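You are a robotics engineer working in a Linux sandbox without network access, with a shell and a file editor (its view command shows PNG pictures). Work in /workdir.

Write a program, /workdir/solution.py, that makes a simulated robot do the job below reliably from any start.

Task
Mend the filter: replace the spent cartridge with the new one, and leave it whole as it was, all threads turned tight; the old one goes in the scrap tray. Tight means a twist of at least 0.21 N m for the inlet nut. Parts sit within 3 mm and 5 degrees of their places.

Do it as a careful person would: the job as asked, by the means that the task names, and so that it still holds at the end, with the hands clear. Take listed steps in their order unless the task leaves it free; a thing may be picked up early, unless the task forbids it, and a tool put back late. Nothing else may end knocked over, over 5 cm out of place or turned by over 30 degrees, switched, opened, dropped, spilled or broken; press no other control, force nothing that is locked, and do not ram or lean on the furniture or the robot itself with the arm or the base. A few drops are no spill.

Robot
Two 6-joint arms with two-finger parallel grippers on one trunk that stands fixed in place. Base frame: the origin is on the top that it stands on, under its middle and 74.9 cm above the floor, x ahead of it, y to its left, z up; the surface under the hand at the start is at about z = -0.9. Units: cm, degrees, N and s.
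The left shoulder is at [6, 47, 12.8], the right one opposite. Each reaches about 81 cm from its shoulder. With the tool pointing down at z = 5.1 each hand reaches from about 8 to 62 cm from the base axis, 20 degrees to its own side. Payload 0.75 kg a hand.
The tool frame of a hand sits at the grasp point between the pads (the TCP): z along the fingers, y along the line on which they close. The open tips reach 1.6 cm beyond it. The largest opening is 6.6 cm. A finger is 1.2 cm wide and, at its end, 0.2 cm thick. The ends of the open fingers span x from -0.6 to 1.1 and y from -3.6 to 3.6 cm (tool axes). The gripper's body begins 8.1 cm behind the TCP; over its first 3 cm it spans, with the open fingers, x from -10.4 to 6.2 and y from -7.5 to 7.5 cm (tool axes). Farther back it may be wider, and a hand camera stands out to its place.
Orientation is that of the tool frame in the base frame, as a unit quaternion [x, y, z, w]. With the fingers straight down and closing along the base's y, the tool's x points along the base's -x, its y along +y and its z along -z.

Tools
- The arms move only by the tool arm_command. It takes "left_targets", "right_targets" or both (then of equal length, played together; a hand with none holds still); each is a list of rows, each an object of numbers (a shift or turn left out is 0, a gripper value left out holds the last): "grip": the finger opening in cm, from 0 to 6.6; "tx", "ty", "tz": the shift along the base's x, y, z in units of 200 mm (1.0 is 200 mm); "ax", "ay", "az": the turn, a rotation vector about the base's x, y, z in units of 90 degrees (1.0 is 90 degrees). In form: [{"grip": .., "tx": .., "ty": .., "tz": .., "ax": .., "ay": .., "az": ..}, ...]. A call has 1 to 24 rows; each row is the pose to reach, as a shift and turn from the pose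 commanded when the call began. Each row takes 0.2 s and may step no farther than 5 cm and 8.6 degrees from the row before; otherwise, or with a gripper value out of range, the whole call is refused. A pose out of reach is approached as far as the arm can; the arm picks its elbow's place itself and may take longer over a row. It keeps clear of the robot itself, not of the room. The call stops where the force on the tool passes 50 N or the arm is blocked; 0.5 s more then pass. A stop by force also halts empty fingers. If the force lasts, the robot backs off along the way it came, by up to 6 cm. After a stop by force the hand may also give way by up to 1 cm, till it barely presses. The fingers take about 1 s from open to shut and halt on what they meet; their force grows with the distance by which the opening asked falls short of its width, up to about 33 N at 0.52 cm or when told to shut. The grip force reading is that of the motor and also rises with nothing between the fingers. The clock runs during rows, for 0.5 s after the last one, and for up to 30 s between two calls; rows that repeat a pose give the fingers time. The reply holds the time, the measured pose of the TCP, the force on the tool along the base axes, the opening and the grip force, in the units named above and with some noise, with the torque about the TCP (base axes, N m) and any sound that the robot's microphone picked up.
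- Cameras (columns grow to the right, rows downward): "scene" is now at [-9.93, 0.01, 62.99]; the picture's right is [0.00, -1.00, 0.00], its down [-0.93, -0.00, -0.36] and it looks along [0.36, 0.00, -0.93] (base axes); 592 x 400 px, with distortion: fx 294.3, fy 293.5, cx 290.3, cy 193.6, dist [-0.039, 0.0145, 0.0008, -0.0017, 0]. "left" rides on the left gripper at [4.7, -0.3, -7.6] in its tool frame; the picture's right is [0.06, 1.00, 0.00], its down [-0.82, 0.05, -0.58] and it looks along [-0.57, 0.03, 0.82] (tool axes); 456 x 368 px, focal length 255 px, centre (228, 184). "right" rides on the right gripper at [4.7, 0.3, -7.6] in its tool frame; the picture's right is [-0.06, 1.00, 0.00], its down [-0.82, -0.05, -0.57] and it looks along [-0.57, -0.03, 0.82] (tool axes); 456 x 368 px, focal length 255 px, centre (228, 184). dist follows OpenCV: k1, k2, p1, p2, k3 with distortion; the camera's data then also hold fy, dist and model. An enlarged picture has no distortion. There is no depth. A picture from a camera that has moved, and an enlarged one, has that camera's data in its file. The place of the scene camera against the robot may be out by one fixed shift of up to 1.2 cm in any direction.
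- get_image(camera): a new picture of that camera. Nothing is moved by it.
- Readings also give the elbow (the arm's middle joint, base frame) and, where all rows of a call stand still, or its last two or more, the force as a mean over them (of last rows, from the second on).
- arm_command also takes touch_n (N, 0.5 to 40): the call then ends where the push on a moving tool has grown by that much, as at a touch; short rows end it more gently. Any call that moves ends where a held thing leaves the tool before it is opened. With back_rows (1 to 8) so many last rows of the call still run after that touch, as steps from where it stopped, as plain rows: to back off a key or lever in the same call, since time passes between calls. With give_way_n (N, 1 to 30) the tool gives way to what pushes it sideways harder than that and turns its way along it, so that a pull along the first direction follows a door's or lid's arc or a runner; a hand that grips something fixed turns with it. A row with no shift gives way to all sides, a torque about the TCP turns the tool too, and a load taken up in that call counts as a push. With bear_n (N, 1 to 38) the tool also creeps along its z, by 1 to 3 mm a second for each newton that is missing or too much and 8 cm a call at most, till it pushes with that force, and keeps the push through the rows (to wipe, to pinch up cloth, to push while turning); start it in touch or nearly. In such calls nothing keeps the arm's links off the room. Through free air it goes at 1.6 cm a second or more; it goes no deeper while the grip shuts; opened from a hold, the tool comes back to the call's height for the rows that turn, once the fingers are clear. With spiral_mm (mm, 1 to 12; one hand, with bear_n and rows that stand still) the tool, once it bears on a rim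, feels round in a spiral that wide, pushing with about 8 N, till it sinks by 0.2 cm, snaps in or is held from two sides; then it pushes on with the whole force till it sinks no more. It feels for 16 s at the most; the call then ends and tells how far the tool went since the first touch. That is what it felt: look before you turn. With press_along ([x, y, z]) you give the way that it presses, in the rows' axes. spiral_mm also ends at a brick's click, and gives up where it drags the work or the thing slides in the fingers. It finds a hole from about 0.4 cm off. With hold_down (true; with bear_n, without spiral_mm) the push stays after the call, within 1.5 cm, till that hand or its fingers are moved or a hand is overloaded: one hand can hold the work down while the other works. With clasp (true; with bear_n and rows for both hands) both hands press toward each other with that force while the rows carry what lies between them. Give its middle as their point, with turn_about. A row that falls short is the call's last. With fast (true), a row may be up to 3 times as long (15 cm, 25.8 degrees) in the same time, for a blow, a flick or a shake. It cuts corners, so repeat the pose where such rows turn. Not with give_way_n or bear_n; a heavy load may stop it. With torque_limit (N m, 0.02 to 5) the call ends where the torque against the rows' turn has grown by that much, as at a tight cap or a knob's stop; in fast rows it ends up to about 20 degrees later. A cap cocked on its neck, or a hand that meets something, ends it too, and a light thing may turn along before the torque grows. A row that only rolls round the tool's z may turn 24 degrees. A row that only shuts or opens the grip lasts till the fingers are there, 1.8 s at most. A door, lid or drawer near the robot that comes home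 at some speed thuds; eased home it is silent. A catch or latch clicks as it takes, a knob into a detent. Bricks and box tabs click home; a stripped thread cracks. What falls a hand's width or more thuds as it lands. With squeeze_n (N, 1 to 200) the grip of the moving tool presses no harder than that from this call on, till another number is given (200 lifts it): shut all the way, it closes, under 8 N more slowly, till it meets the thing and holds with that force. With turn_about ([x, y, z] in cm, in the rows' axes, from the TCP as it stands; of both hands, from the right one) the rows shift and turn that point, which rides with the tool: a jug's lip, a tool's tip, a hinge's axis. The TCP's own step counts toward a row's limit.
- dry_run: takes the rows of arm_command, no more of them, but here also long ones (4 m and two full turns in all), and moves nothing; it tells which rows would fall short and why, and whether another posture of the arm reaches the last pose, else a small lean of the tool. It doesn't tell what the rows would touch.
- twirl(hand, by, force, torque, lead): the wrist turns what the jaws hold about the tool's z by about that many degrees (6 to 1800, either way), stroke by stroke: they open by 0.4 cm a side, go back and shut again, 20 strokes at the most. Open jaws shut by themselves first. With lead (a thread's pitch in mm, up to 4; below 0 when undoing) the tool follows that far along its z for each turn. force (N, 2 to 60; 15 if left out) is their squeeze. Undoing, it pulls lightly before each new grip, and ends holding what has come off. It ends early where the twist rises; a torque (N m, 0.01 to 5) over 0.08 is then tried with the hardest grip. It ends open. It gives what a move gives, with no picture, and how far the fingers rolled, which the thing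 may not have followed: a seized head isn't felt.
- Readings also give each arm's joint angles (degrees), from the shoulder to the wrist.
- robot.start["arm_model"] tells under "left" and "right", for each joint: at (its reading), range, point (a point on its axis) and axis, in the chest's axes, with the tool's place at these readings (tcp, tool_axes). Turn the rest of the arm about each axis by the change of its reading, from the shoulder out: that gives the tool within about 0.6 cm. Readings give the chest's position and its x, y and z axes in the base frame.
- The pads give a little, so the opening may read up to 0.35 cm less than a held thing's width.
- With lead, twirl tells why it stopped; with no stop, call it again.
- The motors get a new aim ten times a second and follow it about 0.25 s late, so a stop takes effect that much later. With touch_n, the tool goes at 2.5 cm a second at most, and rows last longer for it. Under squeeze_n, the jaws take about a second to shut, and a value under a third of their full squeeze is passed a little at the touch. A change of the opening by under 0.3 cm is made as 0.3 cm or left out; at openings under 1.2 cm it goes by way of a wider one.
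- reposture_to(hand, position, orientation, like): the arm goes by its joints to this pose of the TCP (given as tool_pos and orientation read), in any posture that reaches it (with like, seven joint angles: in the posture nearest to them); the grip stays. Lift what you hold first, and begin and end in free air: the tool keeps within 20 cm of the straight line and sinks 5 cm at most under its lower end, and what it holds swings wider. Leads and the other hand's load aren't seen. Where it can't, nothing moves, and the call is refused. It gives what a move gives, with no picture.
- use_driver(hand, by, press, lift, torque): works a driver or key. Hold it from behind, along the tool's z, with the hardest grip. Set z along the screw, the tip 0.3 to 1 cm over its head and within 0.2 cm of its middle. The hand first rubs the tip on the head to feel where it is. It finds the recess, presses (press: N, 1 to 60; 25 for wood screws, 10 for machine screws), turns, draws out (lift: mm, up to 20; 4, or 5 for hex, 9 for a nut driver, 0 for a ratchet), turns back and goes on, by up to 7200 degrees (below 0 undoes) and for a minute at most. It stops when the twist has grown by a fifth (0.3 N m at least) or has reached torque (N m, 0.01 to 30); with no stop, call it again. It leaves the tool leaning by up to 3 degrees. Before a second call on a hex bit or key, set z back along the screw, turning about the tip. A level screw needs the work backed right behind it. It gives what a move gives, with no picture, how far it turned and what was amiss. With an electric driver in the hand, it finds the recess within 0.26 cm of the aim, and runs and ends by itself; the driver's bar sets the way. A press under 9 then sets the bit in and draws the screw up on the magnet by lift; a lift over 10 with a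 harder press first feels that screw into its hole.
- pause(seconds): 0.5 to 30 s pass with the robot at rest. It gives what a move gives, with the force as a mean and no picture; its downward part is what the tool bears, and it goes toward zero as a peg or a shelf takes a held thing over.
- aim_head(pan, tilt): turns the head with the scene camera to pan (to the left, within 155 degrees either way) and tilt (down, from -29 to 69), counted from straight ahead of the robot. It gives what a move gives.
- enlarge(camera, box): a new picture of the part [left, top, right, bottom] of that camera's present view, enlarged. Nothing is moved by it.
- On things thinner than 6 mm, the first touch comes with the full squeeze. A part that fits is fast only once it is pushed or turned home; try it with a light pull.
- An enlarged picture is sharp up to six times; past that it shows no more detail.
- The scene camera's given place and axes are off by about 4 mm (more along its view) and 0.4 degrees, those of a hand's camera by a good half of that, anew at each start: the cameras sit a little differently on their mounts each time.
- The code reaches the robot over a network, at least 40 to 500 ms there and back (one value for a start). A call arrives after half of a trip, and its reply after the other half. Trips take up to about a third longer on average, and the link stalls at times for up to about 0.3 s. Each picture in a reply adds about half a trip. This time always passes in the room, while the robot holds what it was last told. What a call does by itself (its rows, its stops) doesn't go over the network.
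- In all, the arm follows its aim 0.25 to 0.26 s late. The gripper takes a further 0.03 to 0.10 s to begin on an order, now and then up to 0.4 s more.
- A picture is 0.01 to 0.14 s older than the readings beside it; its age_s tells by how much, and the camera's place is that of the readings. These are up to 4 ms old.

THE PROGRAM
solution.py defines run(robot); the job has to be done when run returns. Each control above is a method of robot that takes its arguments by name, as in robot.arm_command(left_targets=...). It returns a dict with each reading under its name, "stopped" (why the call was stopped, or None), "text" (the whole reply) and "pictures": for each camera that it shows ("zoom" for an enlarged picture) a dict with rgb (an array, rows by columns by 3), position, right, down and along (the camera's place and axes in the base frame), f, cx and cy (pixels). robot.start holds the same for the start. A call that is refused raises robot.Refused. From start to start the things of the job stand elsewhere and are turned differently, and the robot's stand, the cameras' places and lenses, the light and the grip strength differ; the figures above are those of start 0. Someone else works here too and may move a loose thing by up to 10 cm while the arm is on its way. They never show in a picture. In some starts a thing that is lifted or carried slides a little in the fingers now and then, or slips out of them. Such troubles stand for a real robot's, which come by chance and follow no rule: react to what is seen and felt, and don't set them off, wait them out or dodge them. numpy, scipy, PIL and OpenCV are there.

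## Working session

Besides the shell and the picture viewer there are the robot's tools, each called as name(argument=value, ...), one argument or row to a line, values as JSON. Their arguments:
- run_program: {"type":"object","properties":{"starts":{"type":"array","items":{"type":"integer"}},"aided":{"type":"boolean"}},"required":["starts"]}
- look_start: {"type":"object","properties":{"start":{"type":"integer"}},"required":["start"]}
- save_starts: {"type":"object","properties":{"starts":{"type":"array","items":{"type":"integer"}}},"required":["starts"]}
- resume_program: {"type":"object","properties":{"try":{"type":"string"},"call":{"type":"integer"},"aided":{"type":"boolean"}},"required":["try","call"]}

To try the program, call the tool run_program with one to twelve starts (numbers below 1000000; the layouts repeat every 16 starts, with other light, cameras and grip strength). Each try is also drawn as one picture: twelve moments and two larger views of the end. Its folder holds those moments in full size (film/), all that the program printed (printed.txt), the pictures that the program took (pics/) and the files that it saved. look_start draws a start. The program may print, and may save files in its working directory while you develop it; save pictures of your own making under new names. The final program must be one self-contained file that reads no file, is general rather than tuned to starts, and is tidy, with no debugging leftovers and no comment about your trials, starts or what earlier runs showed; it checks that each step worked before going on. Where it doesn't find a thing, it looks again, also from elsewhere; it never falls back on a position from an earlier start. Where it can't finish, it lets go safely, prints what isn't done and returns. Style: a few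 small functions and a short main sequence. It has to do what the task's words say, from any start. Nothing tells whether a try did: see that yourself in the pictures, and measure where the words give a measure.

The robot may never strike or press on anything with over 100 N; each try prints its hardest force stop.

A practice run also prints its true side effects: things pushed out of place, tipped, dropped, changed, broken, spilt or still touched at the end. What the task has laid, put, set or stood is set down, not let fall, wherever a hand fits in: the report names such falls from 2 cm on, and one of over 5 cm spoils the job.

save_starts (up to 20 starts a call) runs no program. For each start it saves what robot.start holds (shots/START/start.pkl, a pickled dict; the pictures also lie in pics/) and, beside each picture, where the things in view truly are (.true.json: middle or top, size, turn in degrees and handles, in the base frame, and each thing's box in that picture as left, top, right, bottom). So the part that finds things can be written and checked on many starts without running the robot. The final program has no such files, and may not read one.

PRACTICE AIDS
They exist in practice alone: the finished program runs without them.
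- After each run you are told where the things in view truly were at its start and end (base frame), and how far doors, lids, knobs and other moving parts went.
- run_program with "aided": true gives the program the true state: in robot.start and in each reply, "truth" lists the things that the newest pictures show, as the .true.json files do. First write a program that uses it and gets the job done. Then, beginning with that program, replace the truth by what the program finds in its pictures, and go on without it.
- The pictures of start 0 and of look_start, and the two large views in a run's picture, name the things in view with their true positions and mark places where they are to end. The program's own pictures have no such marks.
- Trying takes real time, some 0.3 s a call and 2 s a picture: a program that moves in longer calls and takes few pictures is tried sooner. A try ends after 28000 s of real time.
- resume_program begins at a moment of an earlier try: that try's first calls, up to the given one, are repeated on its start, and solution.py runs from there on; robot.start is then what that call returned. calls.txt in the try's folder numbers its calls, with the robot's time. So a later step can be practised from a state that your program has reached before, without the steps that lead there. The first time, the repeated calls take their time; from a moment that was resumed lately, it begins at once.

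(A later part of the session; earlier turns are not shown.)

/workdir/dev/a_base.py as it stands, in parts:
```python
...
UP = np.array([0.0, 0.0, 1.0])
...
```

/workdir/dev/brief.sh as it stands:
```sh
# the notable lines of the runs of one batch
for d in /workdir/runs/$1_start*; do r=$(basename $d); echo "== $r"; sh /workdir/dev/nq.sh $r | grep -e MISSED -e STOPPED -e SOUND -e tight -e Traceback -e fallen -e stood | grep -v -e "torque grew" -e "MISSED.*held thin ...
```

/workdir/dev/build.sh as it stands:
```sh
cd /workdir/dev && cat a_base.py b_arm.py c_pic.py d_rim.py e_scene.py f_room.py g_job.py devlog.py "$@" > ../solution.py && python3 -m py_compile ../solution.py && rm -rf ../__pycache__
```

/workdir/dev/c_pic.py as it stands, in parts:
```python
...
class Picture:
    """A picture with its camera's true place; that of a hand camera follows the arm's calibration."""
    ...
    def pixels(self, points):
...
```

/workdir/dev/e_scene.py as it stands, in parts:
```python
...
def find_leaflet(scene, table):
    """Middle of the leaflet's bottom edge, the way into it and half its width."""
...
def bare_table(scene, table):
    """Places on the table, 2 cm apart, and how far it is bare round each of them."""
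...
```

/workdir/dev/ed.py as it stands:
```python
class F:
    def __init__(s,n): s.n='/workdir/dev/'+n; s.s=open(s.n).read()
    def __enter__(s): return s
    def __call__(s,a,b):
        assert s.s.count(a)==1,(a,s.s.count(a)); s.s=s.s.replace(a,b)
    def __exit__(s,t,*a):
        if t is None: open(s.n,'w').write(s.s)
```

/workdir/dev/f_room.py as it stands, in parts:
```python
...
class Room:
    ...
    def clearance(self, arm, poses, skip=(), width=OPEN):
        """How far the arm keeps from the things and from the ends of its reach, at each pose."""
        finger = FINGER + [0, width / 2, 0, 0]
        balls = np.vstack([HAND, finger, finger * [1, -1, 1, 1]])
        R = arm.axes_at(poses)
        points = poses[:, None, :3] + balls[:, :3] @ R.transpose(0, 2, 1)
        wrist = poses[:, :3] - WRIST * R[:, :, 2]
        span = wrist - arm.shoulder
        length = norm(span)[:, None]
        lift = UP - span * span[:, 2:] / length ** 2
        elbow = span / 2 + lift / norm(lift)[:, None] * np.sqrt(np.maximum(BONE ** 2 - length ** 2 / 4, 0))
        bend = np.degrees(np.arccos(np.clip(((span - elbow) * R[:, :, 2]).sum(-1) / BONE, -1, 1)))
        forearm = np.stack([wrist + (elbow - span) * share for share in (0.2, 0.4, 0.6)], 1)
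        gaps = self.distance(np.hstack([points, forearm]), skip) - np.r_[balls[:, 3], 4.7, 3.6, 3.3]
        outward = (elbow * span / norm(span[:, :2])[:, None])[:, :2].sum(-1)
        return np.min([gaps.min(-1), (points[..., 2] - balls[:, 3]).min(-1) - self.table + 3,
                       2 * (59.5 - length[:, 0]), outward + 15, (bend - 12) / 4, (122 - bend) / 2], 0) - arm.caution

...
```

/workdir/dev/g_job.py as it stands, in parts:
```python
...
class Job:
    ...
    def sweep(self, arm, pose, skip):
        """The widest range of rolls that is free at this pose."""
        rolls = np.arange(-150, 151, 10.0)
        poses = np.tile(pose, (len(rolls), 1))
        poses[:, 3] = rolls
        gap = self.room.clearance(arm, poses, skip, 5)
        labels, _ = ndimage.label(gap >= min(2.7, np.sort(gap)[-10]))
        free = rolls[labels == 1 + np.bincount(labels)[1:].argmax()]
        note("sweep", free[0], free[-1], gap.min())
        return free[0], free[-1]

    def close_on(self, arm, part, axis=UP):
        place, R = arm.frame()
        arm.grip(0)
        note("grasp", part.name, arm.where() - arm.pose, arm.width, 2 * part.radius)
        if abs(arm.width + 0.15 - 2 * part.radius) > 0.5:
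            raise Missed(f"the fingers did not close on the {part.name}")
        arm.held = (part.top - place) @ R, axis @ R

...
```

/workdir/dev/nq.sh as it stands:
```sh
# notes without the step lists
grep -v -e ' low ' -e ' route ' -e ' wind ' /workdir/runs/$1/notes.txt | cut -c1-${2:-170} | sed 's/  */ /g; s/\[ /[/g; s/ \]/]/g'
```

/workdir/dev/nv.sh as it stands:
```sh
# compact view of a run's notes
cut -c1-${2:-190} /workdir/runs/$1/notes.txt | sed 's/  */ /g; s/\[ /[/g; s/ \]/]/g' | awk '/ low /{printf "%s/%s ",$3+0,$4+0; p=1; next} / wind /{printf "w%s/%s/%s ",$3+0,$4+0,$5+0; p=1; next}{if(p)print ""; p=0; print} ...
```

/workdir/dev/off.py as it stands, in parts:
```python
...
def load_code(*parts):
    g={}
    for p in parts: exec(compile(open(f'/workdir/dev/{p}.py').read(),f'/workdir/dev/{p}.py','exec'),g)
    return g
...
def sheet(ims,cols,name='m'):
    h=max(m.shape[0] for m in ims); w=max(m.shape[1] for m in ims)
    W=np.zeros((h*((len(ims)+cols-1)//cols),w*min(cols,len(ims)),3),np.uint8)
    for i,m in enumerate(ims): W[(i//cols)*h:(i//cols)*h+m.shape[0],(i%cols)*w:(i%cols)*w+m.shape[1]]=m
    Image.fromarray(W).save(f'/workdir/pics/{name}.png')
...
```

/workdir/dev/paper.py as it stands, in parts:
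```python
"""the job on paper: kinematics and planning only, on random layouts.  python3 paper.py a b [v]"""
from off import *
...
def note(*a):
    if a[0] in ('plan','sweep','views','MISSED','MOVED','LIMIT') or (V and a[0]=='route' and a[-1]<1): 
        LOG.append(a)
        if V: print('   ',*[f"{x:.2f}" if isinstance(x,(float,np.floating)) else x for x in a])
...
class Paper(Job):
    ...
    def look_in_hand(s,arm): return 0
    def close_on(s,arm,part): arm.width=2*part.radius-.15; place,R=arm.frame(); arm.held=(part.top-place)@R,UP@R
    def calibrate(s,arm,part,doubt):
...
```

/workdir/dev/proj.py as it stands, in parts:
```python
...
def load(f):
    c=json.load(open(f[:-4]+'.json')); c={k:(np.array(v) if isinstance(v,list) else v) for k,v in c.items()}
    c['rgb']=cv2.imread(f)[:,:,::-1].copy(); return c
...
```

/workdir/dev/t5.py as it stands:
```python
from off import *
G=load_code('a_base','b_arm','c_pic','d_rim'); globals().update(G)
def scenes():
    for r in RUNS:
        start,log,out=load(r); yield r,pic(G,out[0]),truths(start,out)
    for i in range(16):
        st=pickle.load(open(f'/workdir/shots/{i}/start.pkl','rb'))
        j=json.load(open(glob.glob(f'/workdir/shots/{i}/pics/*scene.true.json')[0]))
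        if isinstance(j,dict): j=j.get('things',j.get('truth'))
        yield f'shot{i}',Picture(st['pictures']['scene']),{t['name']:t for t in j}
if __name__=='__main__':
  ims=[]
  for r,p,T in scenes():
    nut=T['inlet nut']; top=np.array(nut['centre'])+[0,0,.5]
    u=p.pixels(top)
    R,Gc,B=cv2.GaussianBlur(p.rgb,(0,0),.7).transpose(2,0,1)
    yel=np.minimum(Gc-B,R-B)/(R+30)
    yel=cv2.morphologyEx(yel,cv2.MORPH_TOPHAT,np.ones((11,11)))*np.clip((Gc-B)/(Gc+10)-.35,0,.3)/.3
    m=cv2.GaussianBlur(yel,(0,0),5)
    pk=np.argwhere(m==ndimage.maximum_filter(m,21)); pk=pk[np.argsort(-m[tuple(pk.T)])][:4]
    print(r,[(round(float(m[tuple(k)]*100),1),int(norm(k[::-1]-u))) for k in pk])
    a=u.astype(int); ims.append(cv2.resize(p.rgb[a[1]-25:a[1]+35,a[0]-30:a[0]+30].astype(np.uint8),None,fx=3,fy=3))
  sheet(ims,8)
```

run_program(
  starts=[98,99,100,101,102,103,104,105,106,107,108,110],
  aided=true,
)

```text
start 98: the program ran to its end; ended at 940 s after 569 calls; force stops 0; side effects: none; picture: runs/040_start98/film.png
truly, at the start (base frame, cm): new cartridge middle [9.3, -7.4, 1.3], turned -179.0 degrees; filter housing middle [12.4, 10.3, 8.2], turned -90.0 degrees; inlet nut middle [12.4, 10.3, 14.2], turned -90.0 degrees; scrap top [9.2, -24.6, -0.2], turned -90.0 degrees; leaflet middle [33.6, 14.0, 13.4], turned -75.0 degrees; scrap tray middle [9.2, -24.6, 1.2], turned -90.0 degrees
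truly, at the end (base frame, cm): filter housing middle [12.4, 10.3, 8.2], turned -76.0 degrees; inlet nut middle [12.4, 10.3, 14.2], turned 144.0 degrees; spent cartridge middle [8.2, -24.5, 1.7], turned -119.0 degrees; scrap top [9.2, -24.6, -0.2], turned -90.0 degrees; leaflet middle [33.6, 14.0, 13.4], turned -75.0 degrees; scrap tray middle [9.2, -24.6, 1.2], turned -90.0 degrees
The filter is mended.

start 99: the program ran to its end; ended at 1101 s after 564 calls; force stops 0; side effects: none; picture: runs/040_start99/film.png
truly, at the start (base frame, cm): new cartridge middle [16.7, -8.2, 1.0], turned 142.0 degrees; filter housing middle [14.4, 8.7, 7.7], turned -99.0 degrees; inlet nut middle [14.4, 8.7, 13.5], turned 56.0 degrees; scrap top [5.8, -25.4, -0.5], turned -99.0 degrees; leaflet middle [44.2, 17.0, 11.6], turned -104.0 degrees; scrap tray middle [5.8, -25.4, 0.8], turned -99.0 degrees
truly, at the end (base frame, cm): filter housing middle [14.5, 8.7, 7.7], turned 169.0 degrees; inlet nut middle [14.4, 8.7, 13.4], turned 101.0 degrees; spent cartridge middle [6.0, -25.5, 1.3], turned -90.0 degrees; scrap top [5.8, -25.3, -0.5], turned -99.0 degrees; leaflet middle [44.2, 17.0, 11.6], turned -104.0 degrees; scrap tray middle [5.8, -25.3, 0.8], turned -99.0 degrees
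The filter is mended.

start 100: the program ran to its end; ended at 1159 s after 690 calls; force stops 0; side effects: none; picture: runs/040_start100/film.png
truly, at the start (base frame, cm): new cartridge middle [8.3, -9.4, 1.8], turned 59.0 degrees; filter housing middle [10.7, 9.0, 8.7], turned -96.0 degrees; inlet nut middle [10.7, 9.0, 14.9], turned -139.0 degrees; scrap top [4.3, -25.5, 0.4], turned -96.0 degrees; leaflet middle [35.3, -0.8, 13.3], turned -84.0 degrees; scrap tray middle [4.3, -25.5, 1.8], turned -96.0 degrees
truly, at the end (base frame, cm): filter housing middle [10.7, 9.0, 8.7], turned -96.0 degrees; inlet nut middle [10.7, 9.0, 14.6], turned 102.0 degrees; spent cartridge middle [4.1, -24.8, 2.2], turned -86.0 degrees; scrap top [4.3, -25.4, 0.4], turned -96.0 degrees; scrap tray middle [4.3, -25.4, 1.8], turned -96.0 degrees
The filter is mended.

start 101: the program ran to its end; ended at 881 s after 555 calls; force stops 0; side effects: none; picture: runs/040_start101/film.png
truly, at the start (base frame, cm): new cartridge middle [27.8, 7.3, 0.9], turned -83.0 degrees; filter housing middle [19.8, 11.9, 7.6], turned -93.0 degrees; inlet nut middle [19.8, 11.9, 13.7], turned 64.0 degrees; scrap top [15.2, -22.9, -0.6], turned -93.0 degrees; leaflet middle [43.9, -2.3, 11.5], turned -89.0 degrees; scrap tray middle [15.2, -22.9, 0.7], turned -93.0 degrees
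truly, at the end (base frame, cm): new cartridge middle [19.8, 11.9, 5.8], turned -106.0 degrees; filter housing middle [19.8, 12.0, 7.6], turned -91.0 degrees; inlet nut middle [19.8, 11.9, 13.5], turned -53.0 degrees; spent cartridge middle [14.9, -22.2, 1.3], turned -129.0 degrees; scrap top [15.2, -22.9, -0.6], turned -93.0 degrees; scrap tray middle [15.2, -22.9, 0.7], turned -93.0 degrees
The filter is mended.

start 102: the program ran to its end; ended at 1120 s after 691 calls; force stops 0; side effects: none; picture: runs/040_start102/film.png
truly, at the start (base frame, cm): new cartridge middle [12.8, -8.5, 1.2], turned -123.0 degrees; filter housing middle [12.6, 12.6, 8.2], turned -100.0 degrees; inlet nut middle [12.6, 12.6, 14.5], turned -37.0 degrees; scrap top [3.7, -21.4, -0.3], turned -100.0 degrees; leaflet middle [39.3, 14.1, 12.4], turned -118.0 degrees
truly, at the end (base frame, cm): filter housing middle [12.5, 12.6, 8.2], turned -104.0 degrees; inlet nut middle [12.6, 12.6, 14.2], turned -58.0 degrees; spent cartridge middle [3.9, -20.6, 1.6], turned -118.0 degrees; scrap top [3.7, -21.4, -0.3], turned -100.0 degrees; leaflet middle [39.3, 14.1, 12.4], turned -118.0 degrees; scrap tray middle [3.7, -21.4, 1.0], turned -100.0 degrees
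The filter is mended.

start 103: the program ran to its end; ended at 1145 s after 590 calls; force stops 0; side effects: none; picture: runs/040_start103/film.png
truly, at the start (base frame, cm): new cartridge middle [23.7, 7.1, 1.7], turned -136.0 degrees; filter housing middle [13.4, 8.3, 8.6], turned -78.0 degrees; inlet nut middle [13.4, 8.3, 14.6], turned 46.0 degrees; scrap top [22.2, -12.8, 0.3], turned -163.0 degrees; leaflet middle [45.1, 18.4, 13.7], turned -73.0 degrees; scrap tray middle [22.2, -12.8, 1.5], turned -163.0 degrees
truly, at the end (base frame, cm): filter housing middle [13.3, 8.4, 8.6], turned -79.0 degrees; inlet nut middle [13.4, 8.3, 14.5], turned 4.0 degrees; spent cartridge middle [21.7, -12.7, 2.1], turned -96.0 degrees; scrap top [22.2, -12.8, 0.3], turned -163.0 degrees; leaflet middle [45.1, 18.4, 13.7], turned -73.0 degrees; scrap tray middle [22.2, -12.8, 1.5], turned -163.0 degrees
The filter is mended.

start 104: the program ran to its end; ended at 1066 s after 577 calls; force stops 0; side effects: none; picture: runs/040_start104/film.png
truly, at the start (base frame, cm): new cartridge middle [17.5, 6.9, 1.8], turned -60.0 degrees; filter housing middle [13.8, -11.4, 8.8], turned 100.0 degrees; inlet nut middle [13.8, -11.4, 14.8], turned 40.0 degrees; scrap top [10.4, 23.6, 0.4], turned 100.0 degrees; scrap tray middle [10.4, 23.6, 1.7], turned 100.0 degrees
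truly, at the end (base frame, cm): filter housing middle [13.8, -11.4, 8.8], turned 100.0 degrees; inlet nut middle [13.8, -11.4, 14.7], turned -74.0 degrees; spent cartridge middle [10.1, 23.0, 2.2], turned 89.0 degrees; scrap top [10.4, 23.6, 0.4], turned 100.0 degrees; scrap tray middle [10.4, 23.6, 1.7], turned 100.0 degrees
The filter is mended.

start 105: the program ran to its end; ended at 1074 s after 714 calls; force stops 0; side effects: none; picture: runs/040_start105/film.png
truly, at the start (base frame, cm): new cartridge middle [5.6, -9.0, 0.9], turned -131.0 degrees; filter housing middle [8.6, 4.4, 7.5], turned -93.0 degrees; inlet nut middle [8.6, 4.4, 13.3], turned 14.0 degrees; scrap top [1.7, -23.3, -0.5], turned -102.0 degrees
truly, at the end (base frame, cm): filter housing middle [8.6, 4.5, 7.5], turned -11.0 degrees; inlet nut middle [8.6, 4.4, 13.2], turned -65.0 degrees; spent cartridge middle [1.8, -22.2, 1.3], turned -35.0 degrees; scrap top [1.7, -23.3, -0.5], turned -102.0 degrees
The filter is mended.

start 106: the program ran to its end; ended at 922 s after 588 calls; force stops 0; side effects: none; picture: runs/040_start106/film.png
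truly, at the start (base frame, cm): new cartridge middle [11.0, 4.1, 1.1], turned 127.0 degrees; filter housing middle [20.3, 10.6, 7.7], turned -96.0 degrees; inlet nut middle [20.3, 10.6, 13.4], turned 51.0 degrees; scrap top [7.6, -17.1, -0.2], turned 76.0 degrees; leaflet middle [39.9, -4.1, 12.5], turned -98.0 degrees
truly, at the end (base frame, cm): filter housing middle [20.2, 10.6, 7.7], turned 90.0 degrees; inlet nut middle [20.3, 10.6, 13.3], turned -100.0 degrees; spent cartridge middle [8.2, -16.8, 1.5], turned -115.0 degrees; scrap top [7.6, -17.1, -0.2], turned 76.0 degrees
The filter is mended.

start 107: the program ran to its end; ended at 1268 s after 750 calls; force stops 0; side effects: none; picture: runs/040_start107/film.png
truly, at the start (base frame, cm): new cartridge middle [15.0, -9.3, 1.2], turned 27.0 degrees; filter housing middle [11.9, 10.8, 7.9], turned -85.0 degrees; inlet nut middle [11.9, 10.8, 13.8], turned 128.0 degrees; scrap top [12.2, -24.3, -0.2], turned -85.0 degrees; leaflet middle [35.8, 9.7, 12.8], turned -75.0 degrees; scrap tray middle [12.2, -24.3, 1.1], turned -85.0 degrees
truly, at the end (base frame, cm): filter housing middle [12.0, 10.8, 7.9], turned -29.0 degrees; inlet nut middle [11.9, 10.8, 13.7], turned 156.0 degrees; spent cartridge middle [12.3, -24.4, 1.6], turned -124.0 degrees; scrap top [12.2, -24.3, -0.2], turned -85.0 degrees; scrap tray middle [12.2, -24.3, 1.1], turned -85.0 degrees; leaflet middle [35.8, 9.7, 12.8], turned -75.0 degrees
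The filter is mended.

start 108: the program ran to its end; ended at 1939 s after 1266 calls; force stops 0; side effects: none; picture: runs/040_start108/film.png
truly, at the start (base frame, cm): new cartridge middle [-4.9, -14.2, 0.9], turned 50.0 degrees; filter housing middle [5.1, 9.0, 7.7], turned -93.0 degrees; inlet nut middle [5.1, 9.0, 13.5], turned -93.0 degrees; scrap top [0.4, -25.8, -0.5], turned -93.0 degrees; leaflet middle [24.5, 9.2, 12.8], turned -102.0 degrees; scrap tray middle [0.4, -25.8, 0.8], turned -93.0 degrees
truly, at the end (base frame, cm): filter housing middle [5.1, 8.9, 7.7], turned -90.0 degrees; inlet nut middle [5.1, 9.0, 13.5], turned 102.0 degrees; spent cartridge middle [0.6, -25.4, 1.3], turned -85.0 degrees; scrap top [0.4, -25.8, -0.5], turned -93.0 degrees; leaflet middle [24.5, 9.2, 12.8], turned -102.0 degrees
The filter is mended.

start 110: the program ran to its end; ended at 1822 s after 1334 calls; force stops 0; side effects: none; picture: runs/040_start110/film.png
truly, at the start (base frame, cm): new cartridge middle [18.6, 11.9, 1.0], turned 135.0 degrees; filter housing middle [12.1, -9.1, 7.7], turned 102.0 degrees; inlet nut middle [12.1, -9.1, 13.6], turned 7.0 degrees; scrap top [8.0, 25.8, -0.4], turned 102.0 degrees; scrap tray middle [8.0, 25.8, 1.0], turned 102.0 degrees
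truly, at the end (base frame, cm): filter housing middle [12.1, -9.1, 7.7], turned 102.0 degrees; inlet nut middle [12.1, -9.1, 13.5], turned 176.0 degrees; spent cartridge middle [7.3, 24.9, 1.4], turned 83.0 degrees; scrap top [8.0, 25.8, -0.4], turned 102.0 degrees; scrap tray middle [8.0, 25.8, 1.0], turned 102.0 degrees
The filter is mended.
```

```bash
cd /workdir/dev; sh brief.sh 040
```

```text
== 040_start100
[183] MISSED the pile of rings slid in the fingers
[205] MISSED the pile of rings slid in the fingers
[681] tight [0.11 0.14 0.3 0.33 0.43 0.47]
== 040_start101
[546] tight [0.45]
== 040_start102
[501] MISSED the inlet nut is not where it was
[682] tight [0.43 0.49]
== 040_start103
[581] tight [0.57]
== 040_start104
[568] tight [0.33 0.24 0.22 0.15 0.19 0.29 0.36 0.49]
== 040_start105
[705] tight [0.53]
== 040_start106
[421] STOPPED  6 (left hand): the held thing left the tool
[579] tight [0.33 0.2 0.22 0.05 0.19 0.25 0.37 0.42 0.51]
== 040_start107
[296] STOPPED  5 (left hand): the held thing left the tool
[318] fallen new cartridge [15.26 -8.39 1.53] [15.47 -9.36 0.98] [0.21 -0.98 -0.01] 0.99
[336] stood [-0.02 0.19 -0.58 0.21 0.69 0.]
[340] MISSED the new cartridge is not where it was
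[362] fallen new cartridge [-7.83 27.07 1.53] [-7.42 29.09 1.31] [0.59 0.81 0.04] 0.95
[373] MISSED the left hand did not get there (out of reach)
[741] tight [0.41 0.31 0.29 0.19 0.16 0.23 0.22 0.32 0.47]
== 040_start108
[180] STOPPED  8 (left hand): the held thing left the tool
[560] MISSED the new cartridge is not where it was
[577] MISSED the left hand did not get there (out of reach)
[1257] tight [0.32 0.43 0.52]
== 040_start110
[1325] tight [0.44 0.57]
== 040_start98
[560] tight [0.51]
== 040_start99
[555] tight [0.35 0.3 0.27 0.19 0.16 0.17 0.34 0.51]
```

```bash
cd /workdir/dev; sh nq.sh 040_start107 | sed -n '/^\[2[89][0-9]\]/,/^\[4[3-9][0-9]\]/p' | cut -c1-190; echo; sh nq.sh 040_start110 | grep -e plan -e sweep -e thread -e seated| cut -c1-190
```

```text
[283] spot inlet nut 1.20 [0.07 21.7 1.65] [0.1 -0.09 -0.27] 1.16
[284] spot housing 1.20 [10.34 25.99 7.82] [0.23 0.25 -0.63] 1.28
[285] spot pile of rings 1.20 [-5.89 14. 2.68] [0.14 0.02 -0.67] 1.60
[286] spot spent cartridge 1.20 [12.56 -24.95 3.28] [0.33 -0.68 0.22] 1.16
[287] spot new cartridge 1.20 [15.29 -9.75 2.83] [0.07 -0.05 -0.18] 1.32
[287] plan new cartridge [9.67 1.28 8.84] left [15.22 -9.7 2.11 0. 12. 0.] [11.82 10.61 6.97 0. 12. 0.] True
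[289] look new cartridge [15.02 -9.61 3.07] [-0.19 0.09 0.05] 1.39
[293] grasp new cartridge [0.03 -0.14 0.13 0.3 0.25 0.22] 4.08 4.29
[295] in hand new cartridge [0. 0. -0.05] [0.75 -0.23 -0.16] 1.25 [1.37] 4.08
[296] STOPPED stopped in row 5 (left hand): the held thing left the tool; the commanded pose is now the measured one
[296] MISSED the left hand did not get there (stopped in row 5 (left hand): the held thing left the tool; the commanded pose is now the measured one)
[303] spot inlet nut 1.20 [0.08 21.71 1.6] [0.11 -0.08 -0.31] 1.17
[304] spot housing 1.20 [10.35 26.01 7.78] [0.24 0.27 -0.66] 1.26
[305] spot pile of rings 1.20 [-5.89 13.99 2.73] [0.13 0.01 -0.62] 1.60
[306] spot spent cartridge 1.20 [12.56 -24.95 3.28] [0.33 -0.68 0.22] 1.17
[307] spot new cartridge 1.20 [16.4 -8.86 0.25] [1.56 0.68 -2.76] 0.23
[308] spot new cartridge 11 [16.81 -8.73 0.25] [1.97 0.81 -2.76] 0.28
[309] spot new cartridge 2.50 [15.89 -8.75 1.53] [1.36 -1.07 -1.48] 0.26
[312] spot new cartridge 1.20 [15.67 -8.38 3.22] [0.83 1.15 0.21] 0.25
[313] spot new cartridge 11 [14.86 -7.63 5.77] [0.02 1.91 2.76] 0.30
[314] spot new cartridge 2.50 [16.84 -8.7 0.25] [2.32 -1.03 -2.76] 0.26
[316] views 738 5.52
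[318] fallen new cartridge [15.26 -8.39 1.53] [15.47 -9.36 0.98] [0.21 -0.98 -0.01] 0.99
[318] plan turn new cartridge [inf inf inf 60.5 inf inf 65.26 inf inf inf 65.23 inf inf inf inf 61.77] left [15.09 -7.6 2.19 2.62 0. 0.]
[322] grasp new cartridge [-0.01 0.05 0.11 -0.1 0.26 -0.04] 4.06 4.29
[336] stood [-0.02 0.19 -0.58 0.21 0.69 0.]
[340] look new cartridge [-9.18 26.15 0.97] [-0.1 -0.57 0.27] 0.30
[340] MISSED the new cartridge is not where it was
[347] spot inlet nut 1.20 [0.07 21.7 1.65] [0.1 -0.09 -0.27] 1.16
[348] spot housing 1.20 [10.36 26.03 7.73] [0.25 0.29 -0.71] 1.22
[349] spot pile of rings 1.20 [-5.89 14. 2.69] [0.13 0.02 -0.66] 1.60
[350] spot spent cartridge 1.20 [12.56 -24.94 3.29] [0.33 -0.68 0.23] 1.16
[351] spot new cartridge 1.20 [-9.12 27.59 1.37] [-0.03 0.87 0.68] 0.31
[352] spot new cartridge 11 [-8.4 26.83 4.88] [0.69 0.11 1.87] 0.35
[353] spot new cartridge 2.50 [-7.95 27.88 2.09] [0.48 1.61 -0.92] 0.39
[356] spot new cartridge 1.20 [-9.12 27.61 1.34] [-0.03 0.89 0.64] 0.31
[357] spot new cartridge 11 [-8.39 26.91 4.72] [0.7 0.19 1.7] 0.35
[358] spot new cartridge 2.50 [-7.95 27.86 2.14] [0.48 1.59 -0.88] 0.39
[360] views 574 5.68
[362] fallen new cartridge [-7.83 27.07 1.53] [-7.42 29.09 1.31] [0.59 0.81 0.04] 0.95
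[362] plan turn new cartridge [inf inf 65.23 inf inf inf inf inf inf 22.34 inf 60.5 inf inf inf inf] left [-8.94 26.98 2.17 0.77 -40. 
[366] grasp new cartridge [-0.03 -0.02 -0.03 -0.17 0.19 0.] 4.08 4.29
[373] MISSED the left hand did not get there (out of reach)
[379] spot inlet nut 1.20 [0.08 21.72 1.63] [0.11 -0.07 -0.29] 1.17
[380] spot housing 1.20 [10.38 26.04 7.72] [0.27 0.3 -0.72] 1.24
[381] spot pile of rings 1.20 [-5.89 14. 2.71] [0.13 0.03 -0.65] 1.60
[382] spot spent cartridge 1.20 [12.51 -24.9 3.37] [0.28 -0.64 0.31] 1.17
[385] in hand new cartridge [0.41 0.03 0.41] [7.31 2.57 -7.73] 0.41 [1.1] 4.06
[401] down new cartridge [-0.03 0.22 0.55 2.3 -0.25 2.01]
[405] look new cartridge [-7.71 28.54 3.18] [0.3 0.36 -0.37] 0.65
[410] spot new cartridge 1.20 [-8.04 28.53 2.02] [-0.33 -0. -1.16] 1.48
[410] plan new cartridge [8.4 0. inf] left [-7.71 28.54 2.28 0. 0. 0.] [11.82 10.61 6.97 0. 0. 0.] True
[412] look new cartridge [-8.19 28.29 2.92] [-0.48 -0.25 -0.26] 1.36
[414] grasp new cartridge [0.07 0.12 0.15 0.08 -0.28 0.17] 4.06 4.29
[416] in hand new cartridge [-0.01 -0.04 -0.09] [0.94 -0.15 0.01] 1.23 [1.56] 4.06
[419] in hand new cartridge [0.02 0.04 0.01] [-0.09 0.04 -0.] 1.37 [1.48] 4.06
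[465] thread new cartridge [0.09 0. -10.49 0. 0.17 0.31] -0.39

[46] plan inlet nut [3.72] right [12.8 -9.48 14.8 15. 0. 0.] [30. -36. 1.58 0. 0. 0.] True
[46] sweep -50.00 -10.00 -0.05
[693] plan housing [6.09] right [12.8 -9.48 10.99 30. 0. 0.] [34. -20. 6.95 0. 0. 0.] True
[719] plan pile of rings [8.82] right [12.8 -9.48 10.22 30. 0. 0.] [24. 2. 1.74 0. 0. 0.] True
[746] plan spent cartridge [15.01 6.79 27.67 inf] left [12.8 -9.48 7.14 -15. 24. 0.] [7.91 25.15 2.68 -30. 24. 0.] True
[811] plan new cartridge [26.85 28.69 17.] right [19.15 11.57 2.28 15. 24. 0.] [12.8 -9.48 7.14 150. 24. 0.] True
[870] thread new cartridge [-0.08 -0. -10.58 0.24 -0.16 -0.05] -0.48
[874] seated new cartridge [-0.08 0. -0.04]
[882] plan pile of rings [10.02 2.81] right [24.11 2.1 1.76 0. 0. 0.] [12.8 -9.48 10.22 30. 0. 0.] True
[919] thread pile of rings [0.05 0.12 -6.9 -0.39 0.29 0.49] -0.42
[923] seated pile of rings [0.02 0.02 -0.03]
[929] plan housing [9.56 2.36] right [33.94 -19.98 6.74 0. 0. 0.] [12.8 -9.48 10.99 30. 0. 0.] True
[956] thread housing [0.1 0.05 -3.09 -0.24 0.06 0.08] 6.07
[979] thread housing [0.01 0.04 -5.85 -0.18 0.12 0.25] 0.82
[989] thread housing [0.05 -0.03 -1.82 0.14 0.15 0.08] -0.45
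[993] seated housing [-0.03 0.02 -0.03]
[998] plan inlet nut [7.85 0.58] right [30.2 -35.94 1.4 0. 0. 0.] [12.8 -9.48 14.8 15. 0. 0.] True
[1005] sweep -50.00 50.00 -0.28
[1023] thread inlet nut [0.02 -0.03 -1.33 -0.19 -0.2 -0.24] -0.53
[1329] seated inlet nut [0. 0.01 -0.05]
```

```bash
cd /workdir/dev; python3 - <<'E'
import pickle,numpy as np
np.set_printoptions(precision=1,suppress=True,linewidth=200)
for run,c in (('040_start107',373),('040_start108',577)):
    st,log=pickle.load(open(f'../runs/{run}/log.pkl','rb'))
    n,kw,r=log[c-1]; print(run,n,len(kw.get('left_targets',[])),r['stopped']); print('\n'.join(l for l in r['text'].split('\n') if 'reach' in l)); print(r['left_joint angles'],r['left_tool_pos'],r['left_elbow']); print(log[c-2][2]['left_joint angles'],log[c-2][2]['left_tool_pos'])
print(np.array(st['arm_model']['left']['range']))
E
sh nv.sh 040_start108 | sed -n '/^\[55[0-9]\]/,/^\[6[3-9][0-9]\]/p' | grep -v spot | cut -c1-190;  sh nv.sh 040_start107 | grep -e '^\[36[2-9]' -e '^\[37[0-5]' | cut -c1-250; grep '^\[362' ../runs/040_start107/notes.txt | sed 's/  */ /g'
```

```text
040_start107 arm_command 3 None
left hand out of reach, approached as far as the arm can: row 3 (row 3: the arm would meet the robot's body; short by 0.3 cm and 0.0 degrees)
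[167.1, 3.0, 0.0, 150.5, -63.8, 58.9, 147.5] [-8.85, 27.87, 2.99] [-1.3, 45.29, 42.5]
[167.1, 3.0, 0.0, 150.5, -63.8, 58.9, 147.5] [-8.85, 27.87, 2.99]
040_start108 arm_command 22 None
left hand out of reach, approached as far as the arm can: row 7 (row 7: the arm would meet the robot's body; short by 0.5 cm and 1.0 degrees)
[121.4, 18.2, 0.0, 93.1, -23.1, 70.3, 100.6] [-10.09, 6.48, 9.99] [-1.81, 34.2, 39.4]
[112.5, -5.0, 0.0, 112.7, -17.7, 68.0, 78.3] [-1.65, 13.73, 15.01]
[[-175.  175.]
 [-104.   70.]
 [   0.    0.]
 [   2.  178.]
 [-175.  175.]
 [-105.  126.]
 [-175.  175.]]
[550] look spent cartridge [0.11 -25.41 3.1] [0.06 -0.03 0.07] 1.28
[550] route [13.75 -0.69 9.06] [-4.61 7.62 -3.92] 2.61 -2.02 2.61
[558] plan new cartridge [57.26 46.28 18.79] right [-5.22 -14.16 1.76 0. 0. 0.] [-16. -12. 1.76 0. 0. 0.] False
[558] route [-4.68 4.61 -4.] [11.84 -9.88 9.58] 2.43 2.43 2.43
[560] look new cartridge [-4.51 -13.68 2.13] [0.71 0.48 -0.53] 0.05
[560] MISSED the new cartridge is not where it was
[563] route [14. -12.53 8.73] [-4.85 4.96 -2.81] 2.00 2.00 2.00
[572] LOCATED new cartridge [-6.09 -6.2 2.66]
[575] plan new cartridge [42.11 31.12 37.43] left [-6.09 -6.2 1.76 105. 24. 0.] [4.59 8.74 6.61 -15. 24. 0.] True
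[575] route [-2.27 -4.18 -1.66] [-14. 5.38 -2.92] 0.34 -3.53 0.34
[577] MISSED the left hand did not get there (out of reach)
[580] route [14. 14. 9.15] [-12.25 -11.44 -3.38] -0.39 -0.39 -0.39
[592] plan new cartridge [66.55 53.59 40.57] right [-6.09 -6.2 1.76 -90. 24. 0.] [-16. 8. 1.76 -30. 24. 0.] False
[592] route [-8.18 9.82 -3.93] [9.19 -14. 15.42] 0.54 0.54 0.54
[595] look new cartridge [-6.18 -6.23 2.73] [-0.09 -0.04 0.07] 1.22
[597] grasp new cartridge [-0.12 -0.13 -0.17 0.09 0.27 0.18] 4.21 4.29
[599] in hand new cartridge [-0.07 -0.07 -0.] [-0.34 -0.34 0.15] 0.93 [1.23] 4.21
[600] route [-5.07 -7.37 0.91] [1.57 -11.4 1.29] 0.56 -2.13 0.56
[603] in hand new cartridge [-0.07 0.01 0.04] [0.23 0.02 -0.1] 1.05 [1.9] 4.21
1.1/-0.29 1.9/-0.27 2.3/0.01 6/0.3 
[609] down new cartridge [0.27 0.19 0.1 0.06 0.38 -0.12]
[613] look new cartridge [-15.71 8.07 2.83] [0.02 -0.11 0.08] 1.33
[613] route [0.61 -14. 4.56] [-8.31 8.44 -4.] 2.62 -4.47 2.62
[622] plan new cartridge [14.59 6.15 19.98] left [-15.71 8.07 1.93 30. 0. 0.] [4.59 8.74 6.61 15. 0. 0.] True
[622] route [-13.7 -11.85 -3.59] [0.48 4.78 9.16] 2.08 0.98 2.08
[625] look new cartridge [-15.84 8.35 2.68] [-0.13 0.28 -0.15] 1.51
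[627] grasp new cartridge [-0.04 0.11 -0.3 0.26 -0.05 0.05] 4.18 4.29
[629] in hand new cartridge [0.03 -0.03 -0.12] [0.03 0.61 0.] 1.35 [1.33] 4.18
[630] route [0.78 1.33 6.22] [-11.23 6.15 -1.07] 2.93 -3.31 2.76
[362] fallen new cartridge [-7.83 27.07 1.53] [-7.42 29.09 1.31] [0.59 0.81 0.04] 0.95
[362] plan turn new cartridge [inf inf 65.23 inf inf inf inf inf inf 22.34 inf 60.5 inf inf inf inf] left [-8.94 26.98 2.17 0.77 -40. 0.] [-8. 28. 
[366] grasp new cartridge [-0.03 -0.02 -0.03 -0.17 0.19 0.] 4.08 4.29
[373] MISSED the left hand did not get there (out of reach)
[374] route [14. -10.36 13.49] [-5.77 -14. -4.] 3.49 -8.53 2.82
[362] fallen new cartridge [-7.83 27.07 1.53] [-7.42 29.09 1.31] [0.59 0.81 0.04] 0.95
[362] plan turn new cartridge [ inf inf 65.23 inf inf inf inf inf inf 22.34 inf 60.5 inf inf inf inf] left [ -8.94 26.98 2.17 0.77 -40. 0. ] [-8. 28. 1.98 60. 50. 0. ]
```

```bash
cd /workdir/dev; python3 - <<'E'
from ed import F
with F('g_job.py') as rep:
    rep('''        labels, _ = ndimage.label(gap >= min(2.7, np.sort(gap)[-10]))
''','''        short, long = (ndimage.minimum_filter1d(gap, count, mode="constant").max() for count in (5, 12))
        labels, _ = ndimage.label(gap >= min(short, np.clip(long, 1.5, 2.7)))
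''')
    rep('''note("sweep", free[0], free[-1], gap.min())''','''note("sweep", free[0], free[-1], short, long)''')
with F('f_room.py') as rep:
    rep('''                       2 * (59.5 - length[:, 0]), outward + 15, (bend - 12) / 4, (122 - bend) / 2], 0) - arm.caution''',
        '''                       2 * (59.5 - length[:, 0]), length[:, 0] - 18, outward + 15,
                       (bend - 12) / 4, (122 - bend) / 2], 0) - arm.caution''')
with F('paper.py') as rep:
    rep("def close_on(s,arm,part):","def close_on(s,arm,part,axis=None):")
E
sh build.sh; nproc; (python3 paper.py 0 20 > /tmp/p1 & python3 paper.py 20 40 > /tmp/p2 & python3 paper.py 40 60 > /tmp/p3; wait); cat /tmp/p1 /tmp/p2 /tmp/p3 | awk '{print $2}' | sort | uniq -c; cat /tmp/p1 /tmp/p2 /tmp/p3 | grep -o 'sweep \[[0-9]*' | sort | uniq -c; grep -hv ' ok ' /tmp/p1 /tmp/p2 /tmp/p3 | head; for r in ../runs/040*; do grep sweep $r/notes.txt | tr '\n' ' '; echo; done
```

```text
2
     60 ok
      1 sweep [160
      2 sweep [170
      2 sweep [190
      2 sweep [200
      1 sweep [210
     52 sweep [300
[43] sweep -150.00 150.00 4.62 [523] sweep -150.00 150.00 4.84 
[44] sweep -150.00 150.00 10.78 [418] sweep -150.00 150.00 12.26 
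[43] sweep -150.00 150.00 8.98 [521] sweep -150.00 150.00 8.98 
[44] sweep -150.00 150.00 6.63 [449] sweep -150.00 150.00 6.58 
[44] sweep -150.00 150.00 8.94 [434] sweep -150.00 150.00 8.67 
[44] sweep -40.00 150.00 0.92 [549] sweep -40.00 150.00 0.97 
[44] sweep -150.00 150.00 8.86 [439] sweep -150.00 150.00 9.06 
[44] sweep -150.00 150.00 6.34 [597] sweep -150.00 150.00 5.72 
[45] sweep 70.00 150.00 -0.34 [191] sweep 60.00 150.00 -0.28 [802] sweep 80.00 150.00 -0.79 
[46] sweep -50.00 -10.00 -0.05 [1005] sweep -50.00 50.00 -0.28 
[44] sweep -150.00 150.00 5.77 [451] sweep -150.00 150.00 5.91 
[44] sweep -150.00 150.00 7.55 [435] sweep -150.00 150.00 7.50 
```

View /workdir/runs/040_start110/film.png

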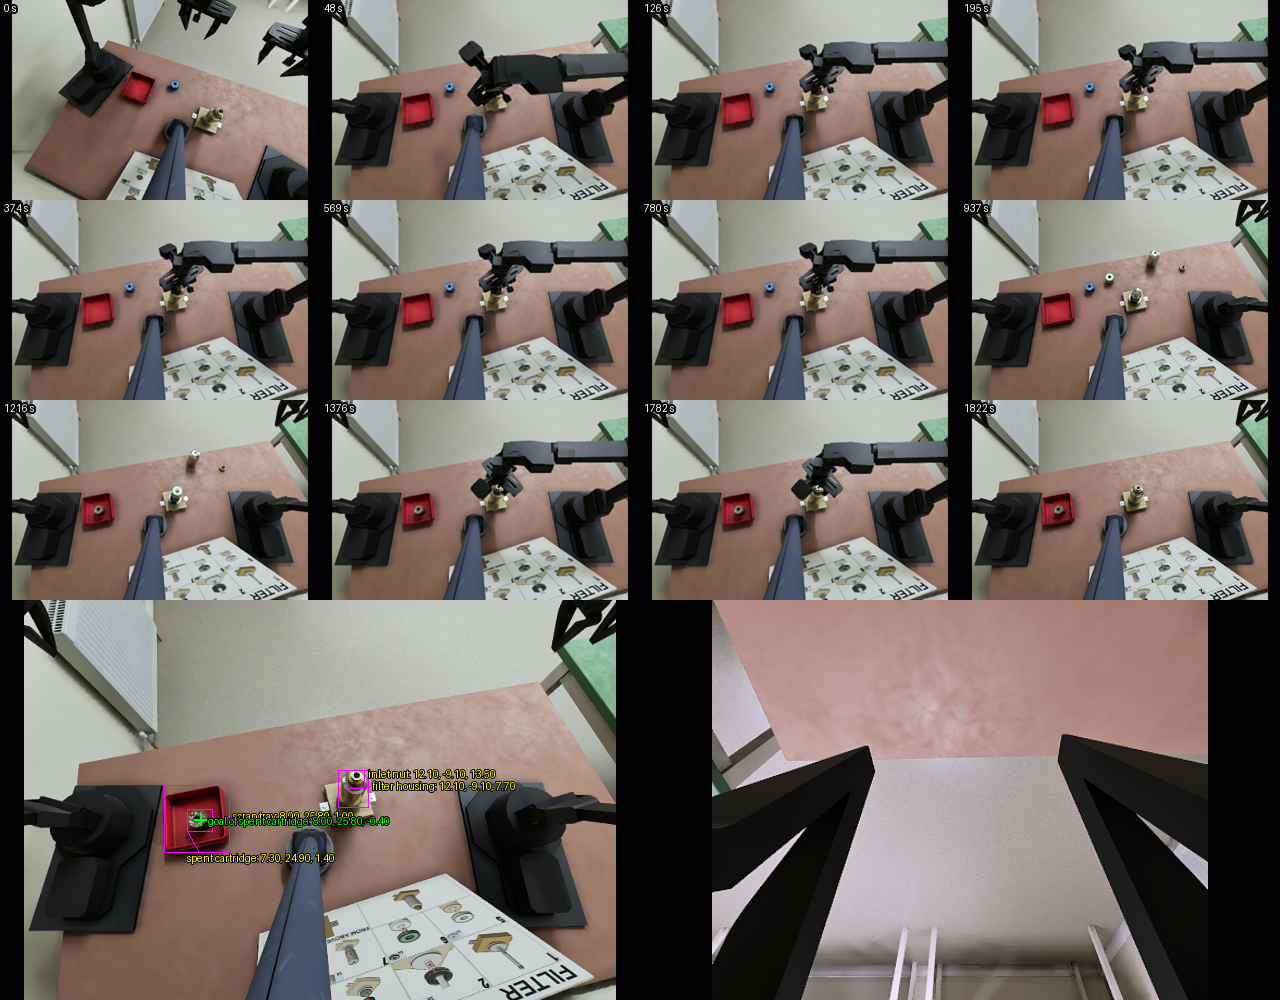

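```bash
cd /workdir/dev; cat off.py; ls ../runs/040_start110/pics | head -8; grep -l find_leaflet t*.py; head -20 ../runs/040_start110/notes.txt | cut -c1-160
```

```text
"""offline helpers"""
import pickle, glob, json, os, sys, time
from PIL import Image
def load_code(*parts):
    g={}
    for p in parts: exec(compile(open(f'/workdir/dev/{p}.py').read(),f'/workdir/dev/{p}.py','exec'),g)
    return g
RUNS=['012_start0','014_start17','013_start18','013_start19','014_start20','013_start21','013_start22','014_start23','014_start24','014_start25','014_start26','014_start27','014_start28','014_start29','014_start30','014_start31']
import numpy as np
np.set_printoptions(precision=2, suppress=True, linewidth=190)
class Fake:
    def __init__(s,start): s.start=start
def load(run):
    d=f'/workdir/runs/{run}'
    start,log=pickle.load(open(d+'/log.pkl','rb'))
    out=[]; last=start; used=set()
    files=[(x,json.load(open(x[:-4]+'.json'))) for x in sorted(glob.glob(d+'/pics/*.png')) if not os.path.basename(x).startswith('000')]
    for i,(name,kw,r) in enumerate(log):
        if 'left_joint angles' in r: last=r
        for c,p in r.get('pictures',{}).items():
            f=next((x for x,j in files if x.endswith(c+'.png') and np.allclose(j['position'],p['position'],atol=.02) and abs(j['f']-p['f'])<.1 and x not in used),None)
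            if f is None: continue
            used.add(f)
            out.append(dict(i=i+1,kind=c,cam=kw.get('camera'),data=p,file=f,reply=last,truth=r.get('truth')))
    return start,log,out
def pic(G,e,arm=None):
    data=dict(e['data']); data['rgb']=np.array(Image.open(e['file']).convert('RGB'))
    if arm: arm.read(e['reply'])
    return G['Picture'](data,arm)
import cv2
def draw(G,p,rims,top,axis=(0,0,1),scale=2,col=(0,255,0),im=None,txt=None):
    if im is None: im=cv2.resize(p.rgb.astype(np.uint8),None,fx=scale,fy=scale,interpolation=cv2.INTER_CUBIC)
    axis=np.array(axis,float); u=np.cross(axis,[0,1,.01]); u/=np.linalg.norm(u); v=np.cross(axis,u)
    a=np.linspace(0,2*np.pi,48,endpoint=False)[:,None]
    for r,z in np.array(rims)[:,:2]:
        o=u*np.cos(a)+v*np.sin(a); P=top+r*o+z*axis
        if z<=-1: P=P[((p.place-P)*o).sum(1)>0]
        for q in p.pixels(P): cv2.circle(im,tuple(int(x) for x in np.round(((q+.5)*scale-.5)*16)),16,col,-1,cv2.LINE_AA,4)
    if txt: cv2.putText(im,txt,(5,20),0,.6,(255,255,0),2)
    return im
def sheet(ims,cols,name='m'):
    h=max(m.shape[0] for m in ims); w=max(m.shape[1] for m in ims)
    W=np.zeros((h*((len(ims)+cols-1)//cols),w*min(cols,len(ims)),3),np.uint8)
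    for i,m in enumerate(ims): W[(i//cols)*h:(i//cols)*h+m.shape[0],(i%cols)*w:(i%cols)*w+m.shape[1]]=m
    Image.fromarray(W).save(f'/workdir/pics/{name}.png')
def truths(start,out):
    T={}
    for t in start['truth']: T[t['name']]=t
    for e in out:
        for t in e['truth'] or []: T.setdefault(t['name'],t)
    return T
000_left.json
000_left.png
000_right.json
000_right.png
000_scene.json
000_scene.png
008_scene.json
008_scene.png
t6.py
[7] spot inlet nut 2.50 [12.97 -8.1  13.81] [ 2.39 -0.75 -1.5 ] 1.29
[9] chart 1.03 [0. 0. 0.] -0.50 [ 7.61 26.16 -0.1 ]
[9] views 603 5.72
[9] route [-4.59 12.23  1.15] [  5.94 -12.1    8.06] 5.56 -1.28 2.73
[11] view [-1.19 -1.86  0.16] 1.32
[13] view [0.7  0.27 0.66] 1.10
[16] view [ 0.03  0.38 -0.11] 1.23
[19] view [-0.25  0.2   0.11] 1.14
[22] view [0.04 0.06 0.01] 1.30
[25] view [-0.06  0.01 -0.02] 1.28
[27] view [ 0.01  0.05 -0.  ] 1.04
[29] view [-0.09 -0.11 -0.04] 1.18
[29] route [-3.11  0.24  1.06] [ 0.29  2.51 -0.05] 3.37 1.82 3.37
[32] view [ 0.03 -0.03 -0.02] 1.05
[34] view [ 0.03 -0.03 -0.  ] 1.27
[36] view [0.03 0.   0.01] 1.35
[39] view [ 0.01 -0.02 -0.05] 1.16
[39] view [ 0.   -0.01  0.01] 1.35
[39] view [ 0.02 -0.01  0.05] 1.31
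[39] view [ 0.01 -0.02 -0.08] 1.24
```

```bash
cd /workdir/dev; cat t6.py | head -40; cat > lf.py <<'E'
"""python3 lf.py RUN... : leaflet fit and bare table on the first scene picture"""
from off import *
G=load_code('a_base','b_arm','c_pic','d_rim','e_scene'); globals().update(G)
ims=[]
for run in sys.argv[1:]:
    x=[f for f in sorted(glob.glob(f'/workdir/runs/{run}/pics/*_scene.json'))][1]
    j=json.load(open(x)); j['rgb']=np.array(Image.open(x[:-5]+'.png').convert('RGB')); p=Picture(j)
    foot,into,half=find_leaflet(p,-.5); print(run,foot,into,half)
    im=j['rgb'].copy(); s=np.cross(UP,into)*half; up=into*9+UP*27
    P=p.pixels(np.array([foot-s,foot+s,foot+s+up,foot-s+up])).astype(np.int32); cv2.polylines(im,[P],True,(0,255,0))
    pl,sp=bare_table(p,-.5)
    for q in p.pixels(pl): cv2.circle(im,(int(q[0]),int(q[1])),1,(0,0,255),-1)
    ims.append(im)
sheet(ims,2)
E
python3 lf.py 040_start110 040_start104 040_start108 040_start105
```

```text
from t5 import *
exec(open('e_scene.py').read())
ims=[]
for r,p,T in scenes():
    t=time.time()
    foot,into,half=find_leaflet(p,-.5); tr=find_tray(p,-.5); bt=bare_table(p,-.5)
    L=T.get('leaflet'); 
    msg=''
    if L:
        a=np.radians(L['yaw']+90); n=np.array([np.cos(a),np.sin(a),0]); n*=np.sign(n@into); f=np.array([*L['centre'][:2],-.5])-n*L['size'][1]/2
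        msg='leaf d %.1f lat %.1f ang %.1f half %.1f'%((foot-f)@n,(foot-f)@np.cross(UP,n),np.degrees(np.cross(n,into)[2]),half-L['size'][0]/2)
    Tr=T.get('scrap tray') or dict(centre=T['scrap']['top'],size=[T['scrap']['size'][0]+.6])
    print(r,msg,'tray',tr[0][:2]-Tr['centre'][:2],round(tr[1]*2-Tr['size'][0],1),round(time.time()-t,2))
    line=np.arange(-50,50,.5); cells=np.stack(np.meshgrid(line,line,[-.5],indexing='ij'),-1)[:,:,0]
    im=p.sample(p.rgb,cells).astype(np.uint8); im[(bt>0)&(bt<=.5)]=(0,255,0); im[(bt>3)&(bt<=3.5)]=(0,255,255)
    e=[((foot+k*half*np.cross(UP,into))[1::-1]*2+100).astype(int) for k in (-1,1)]; cv2.line(im,tuple(e[0]),tuple(e[1]),(255,0,255),1)
    ims.append(cv2.resize(im[::-1,::-1],None,fx=1.25,fy=1.25))
sheet(ims,8)
040_start110 [-3.82 -6.47 -0.5 ] [-0.21 -0.98 -0.  ] 22.39529609706291
040_start104 [ -8.37 -11.34  -0.5 ] [-1.   -0.08 -0.  ] 22.932965473284504
040_start108 [14.71 11.9  -0.5 ] [ 0.98 -0.21 -0.  ] 22.52829421413323
040_start105 [14.79 -4.58 -0.5 ] [ 0.98 -0.19 -0.  ] 24.0
```

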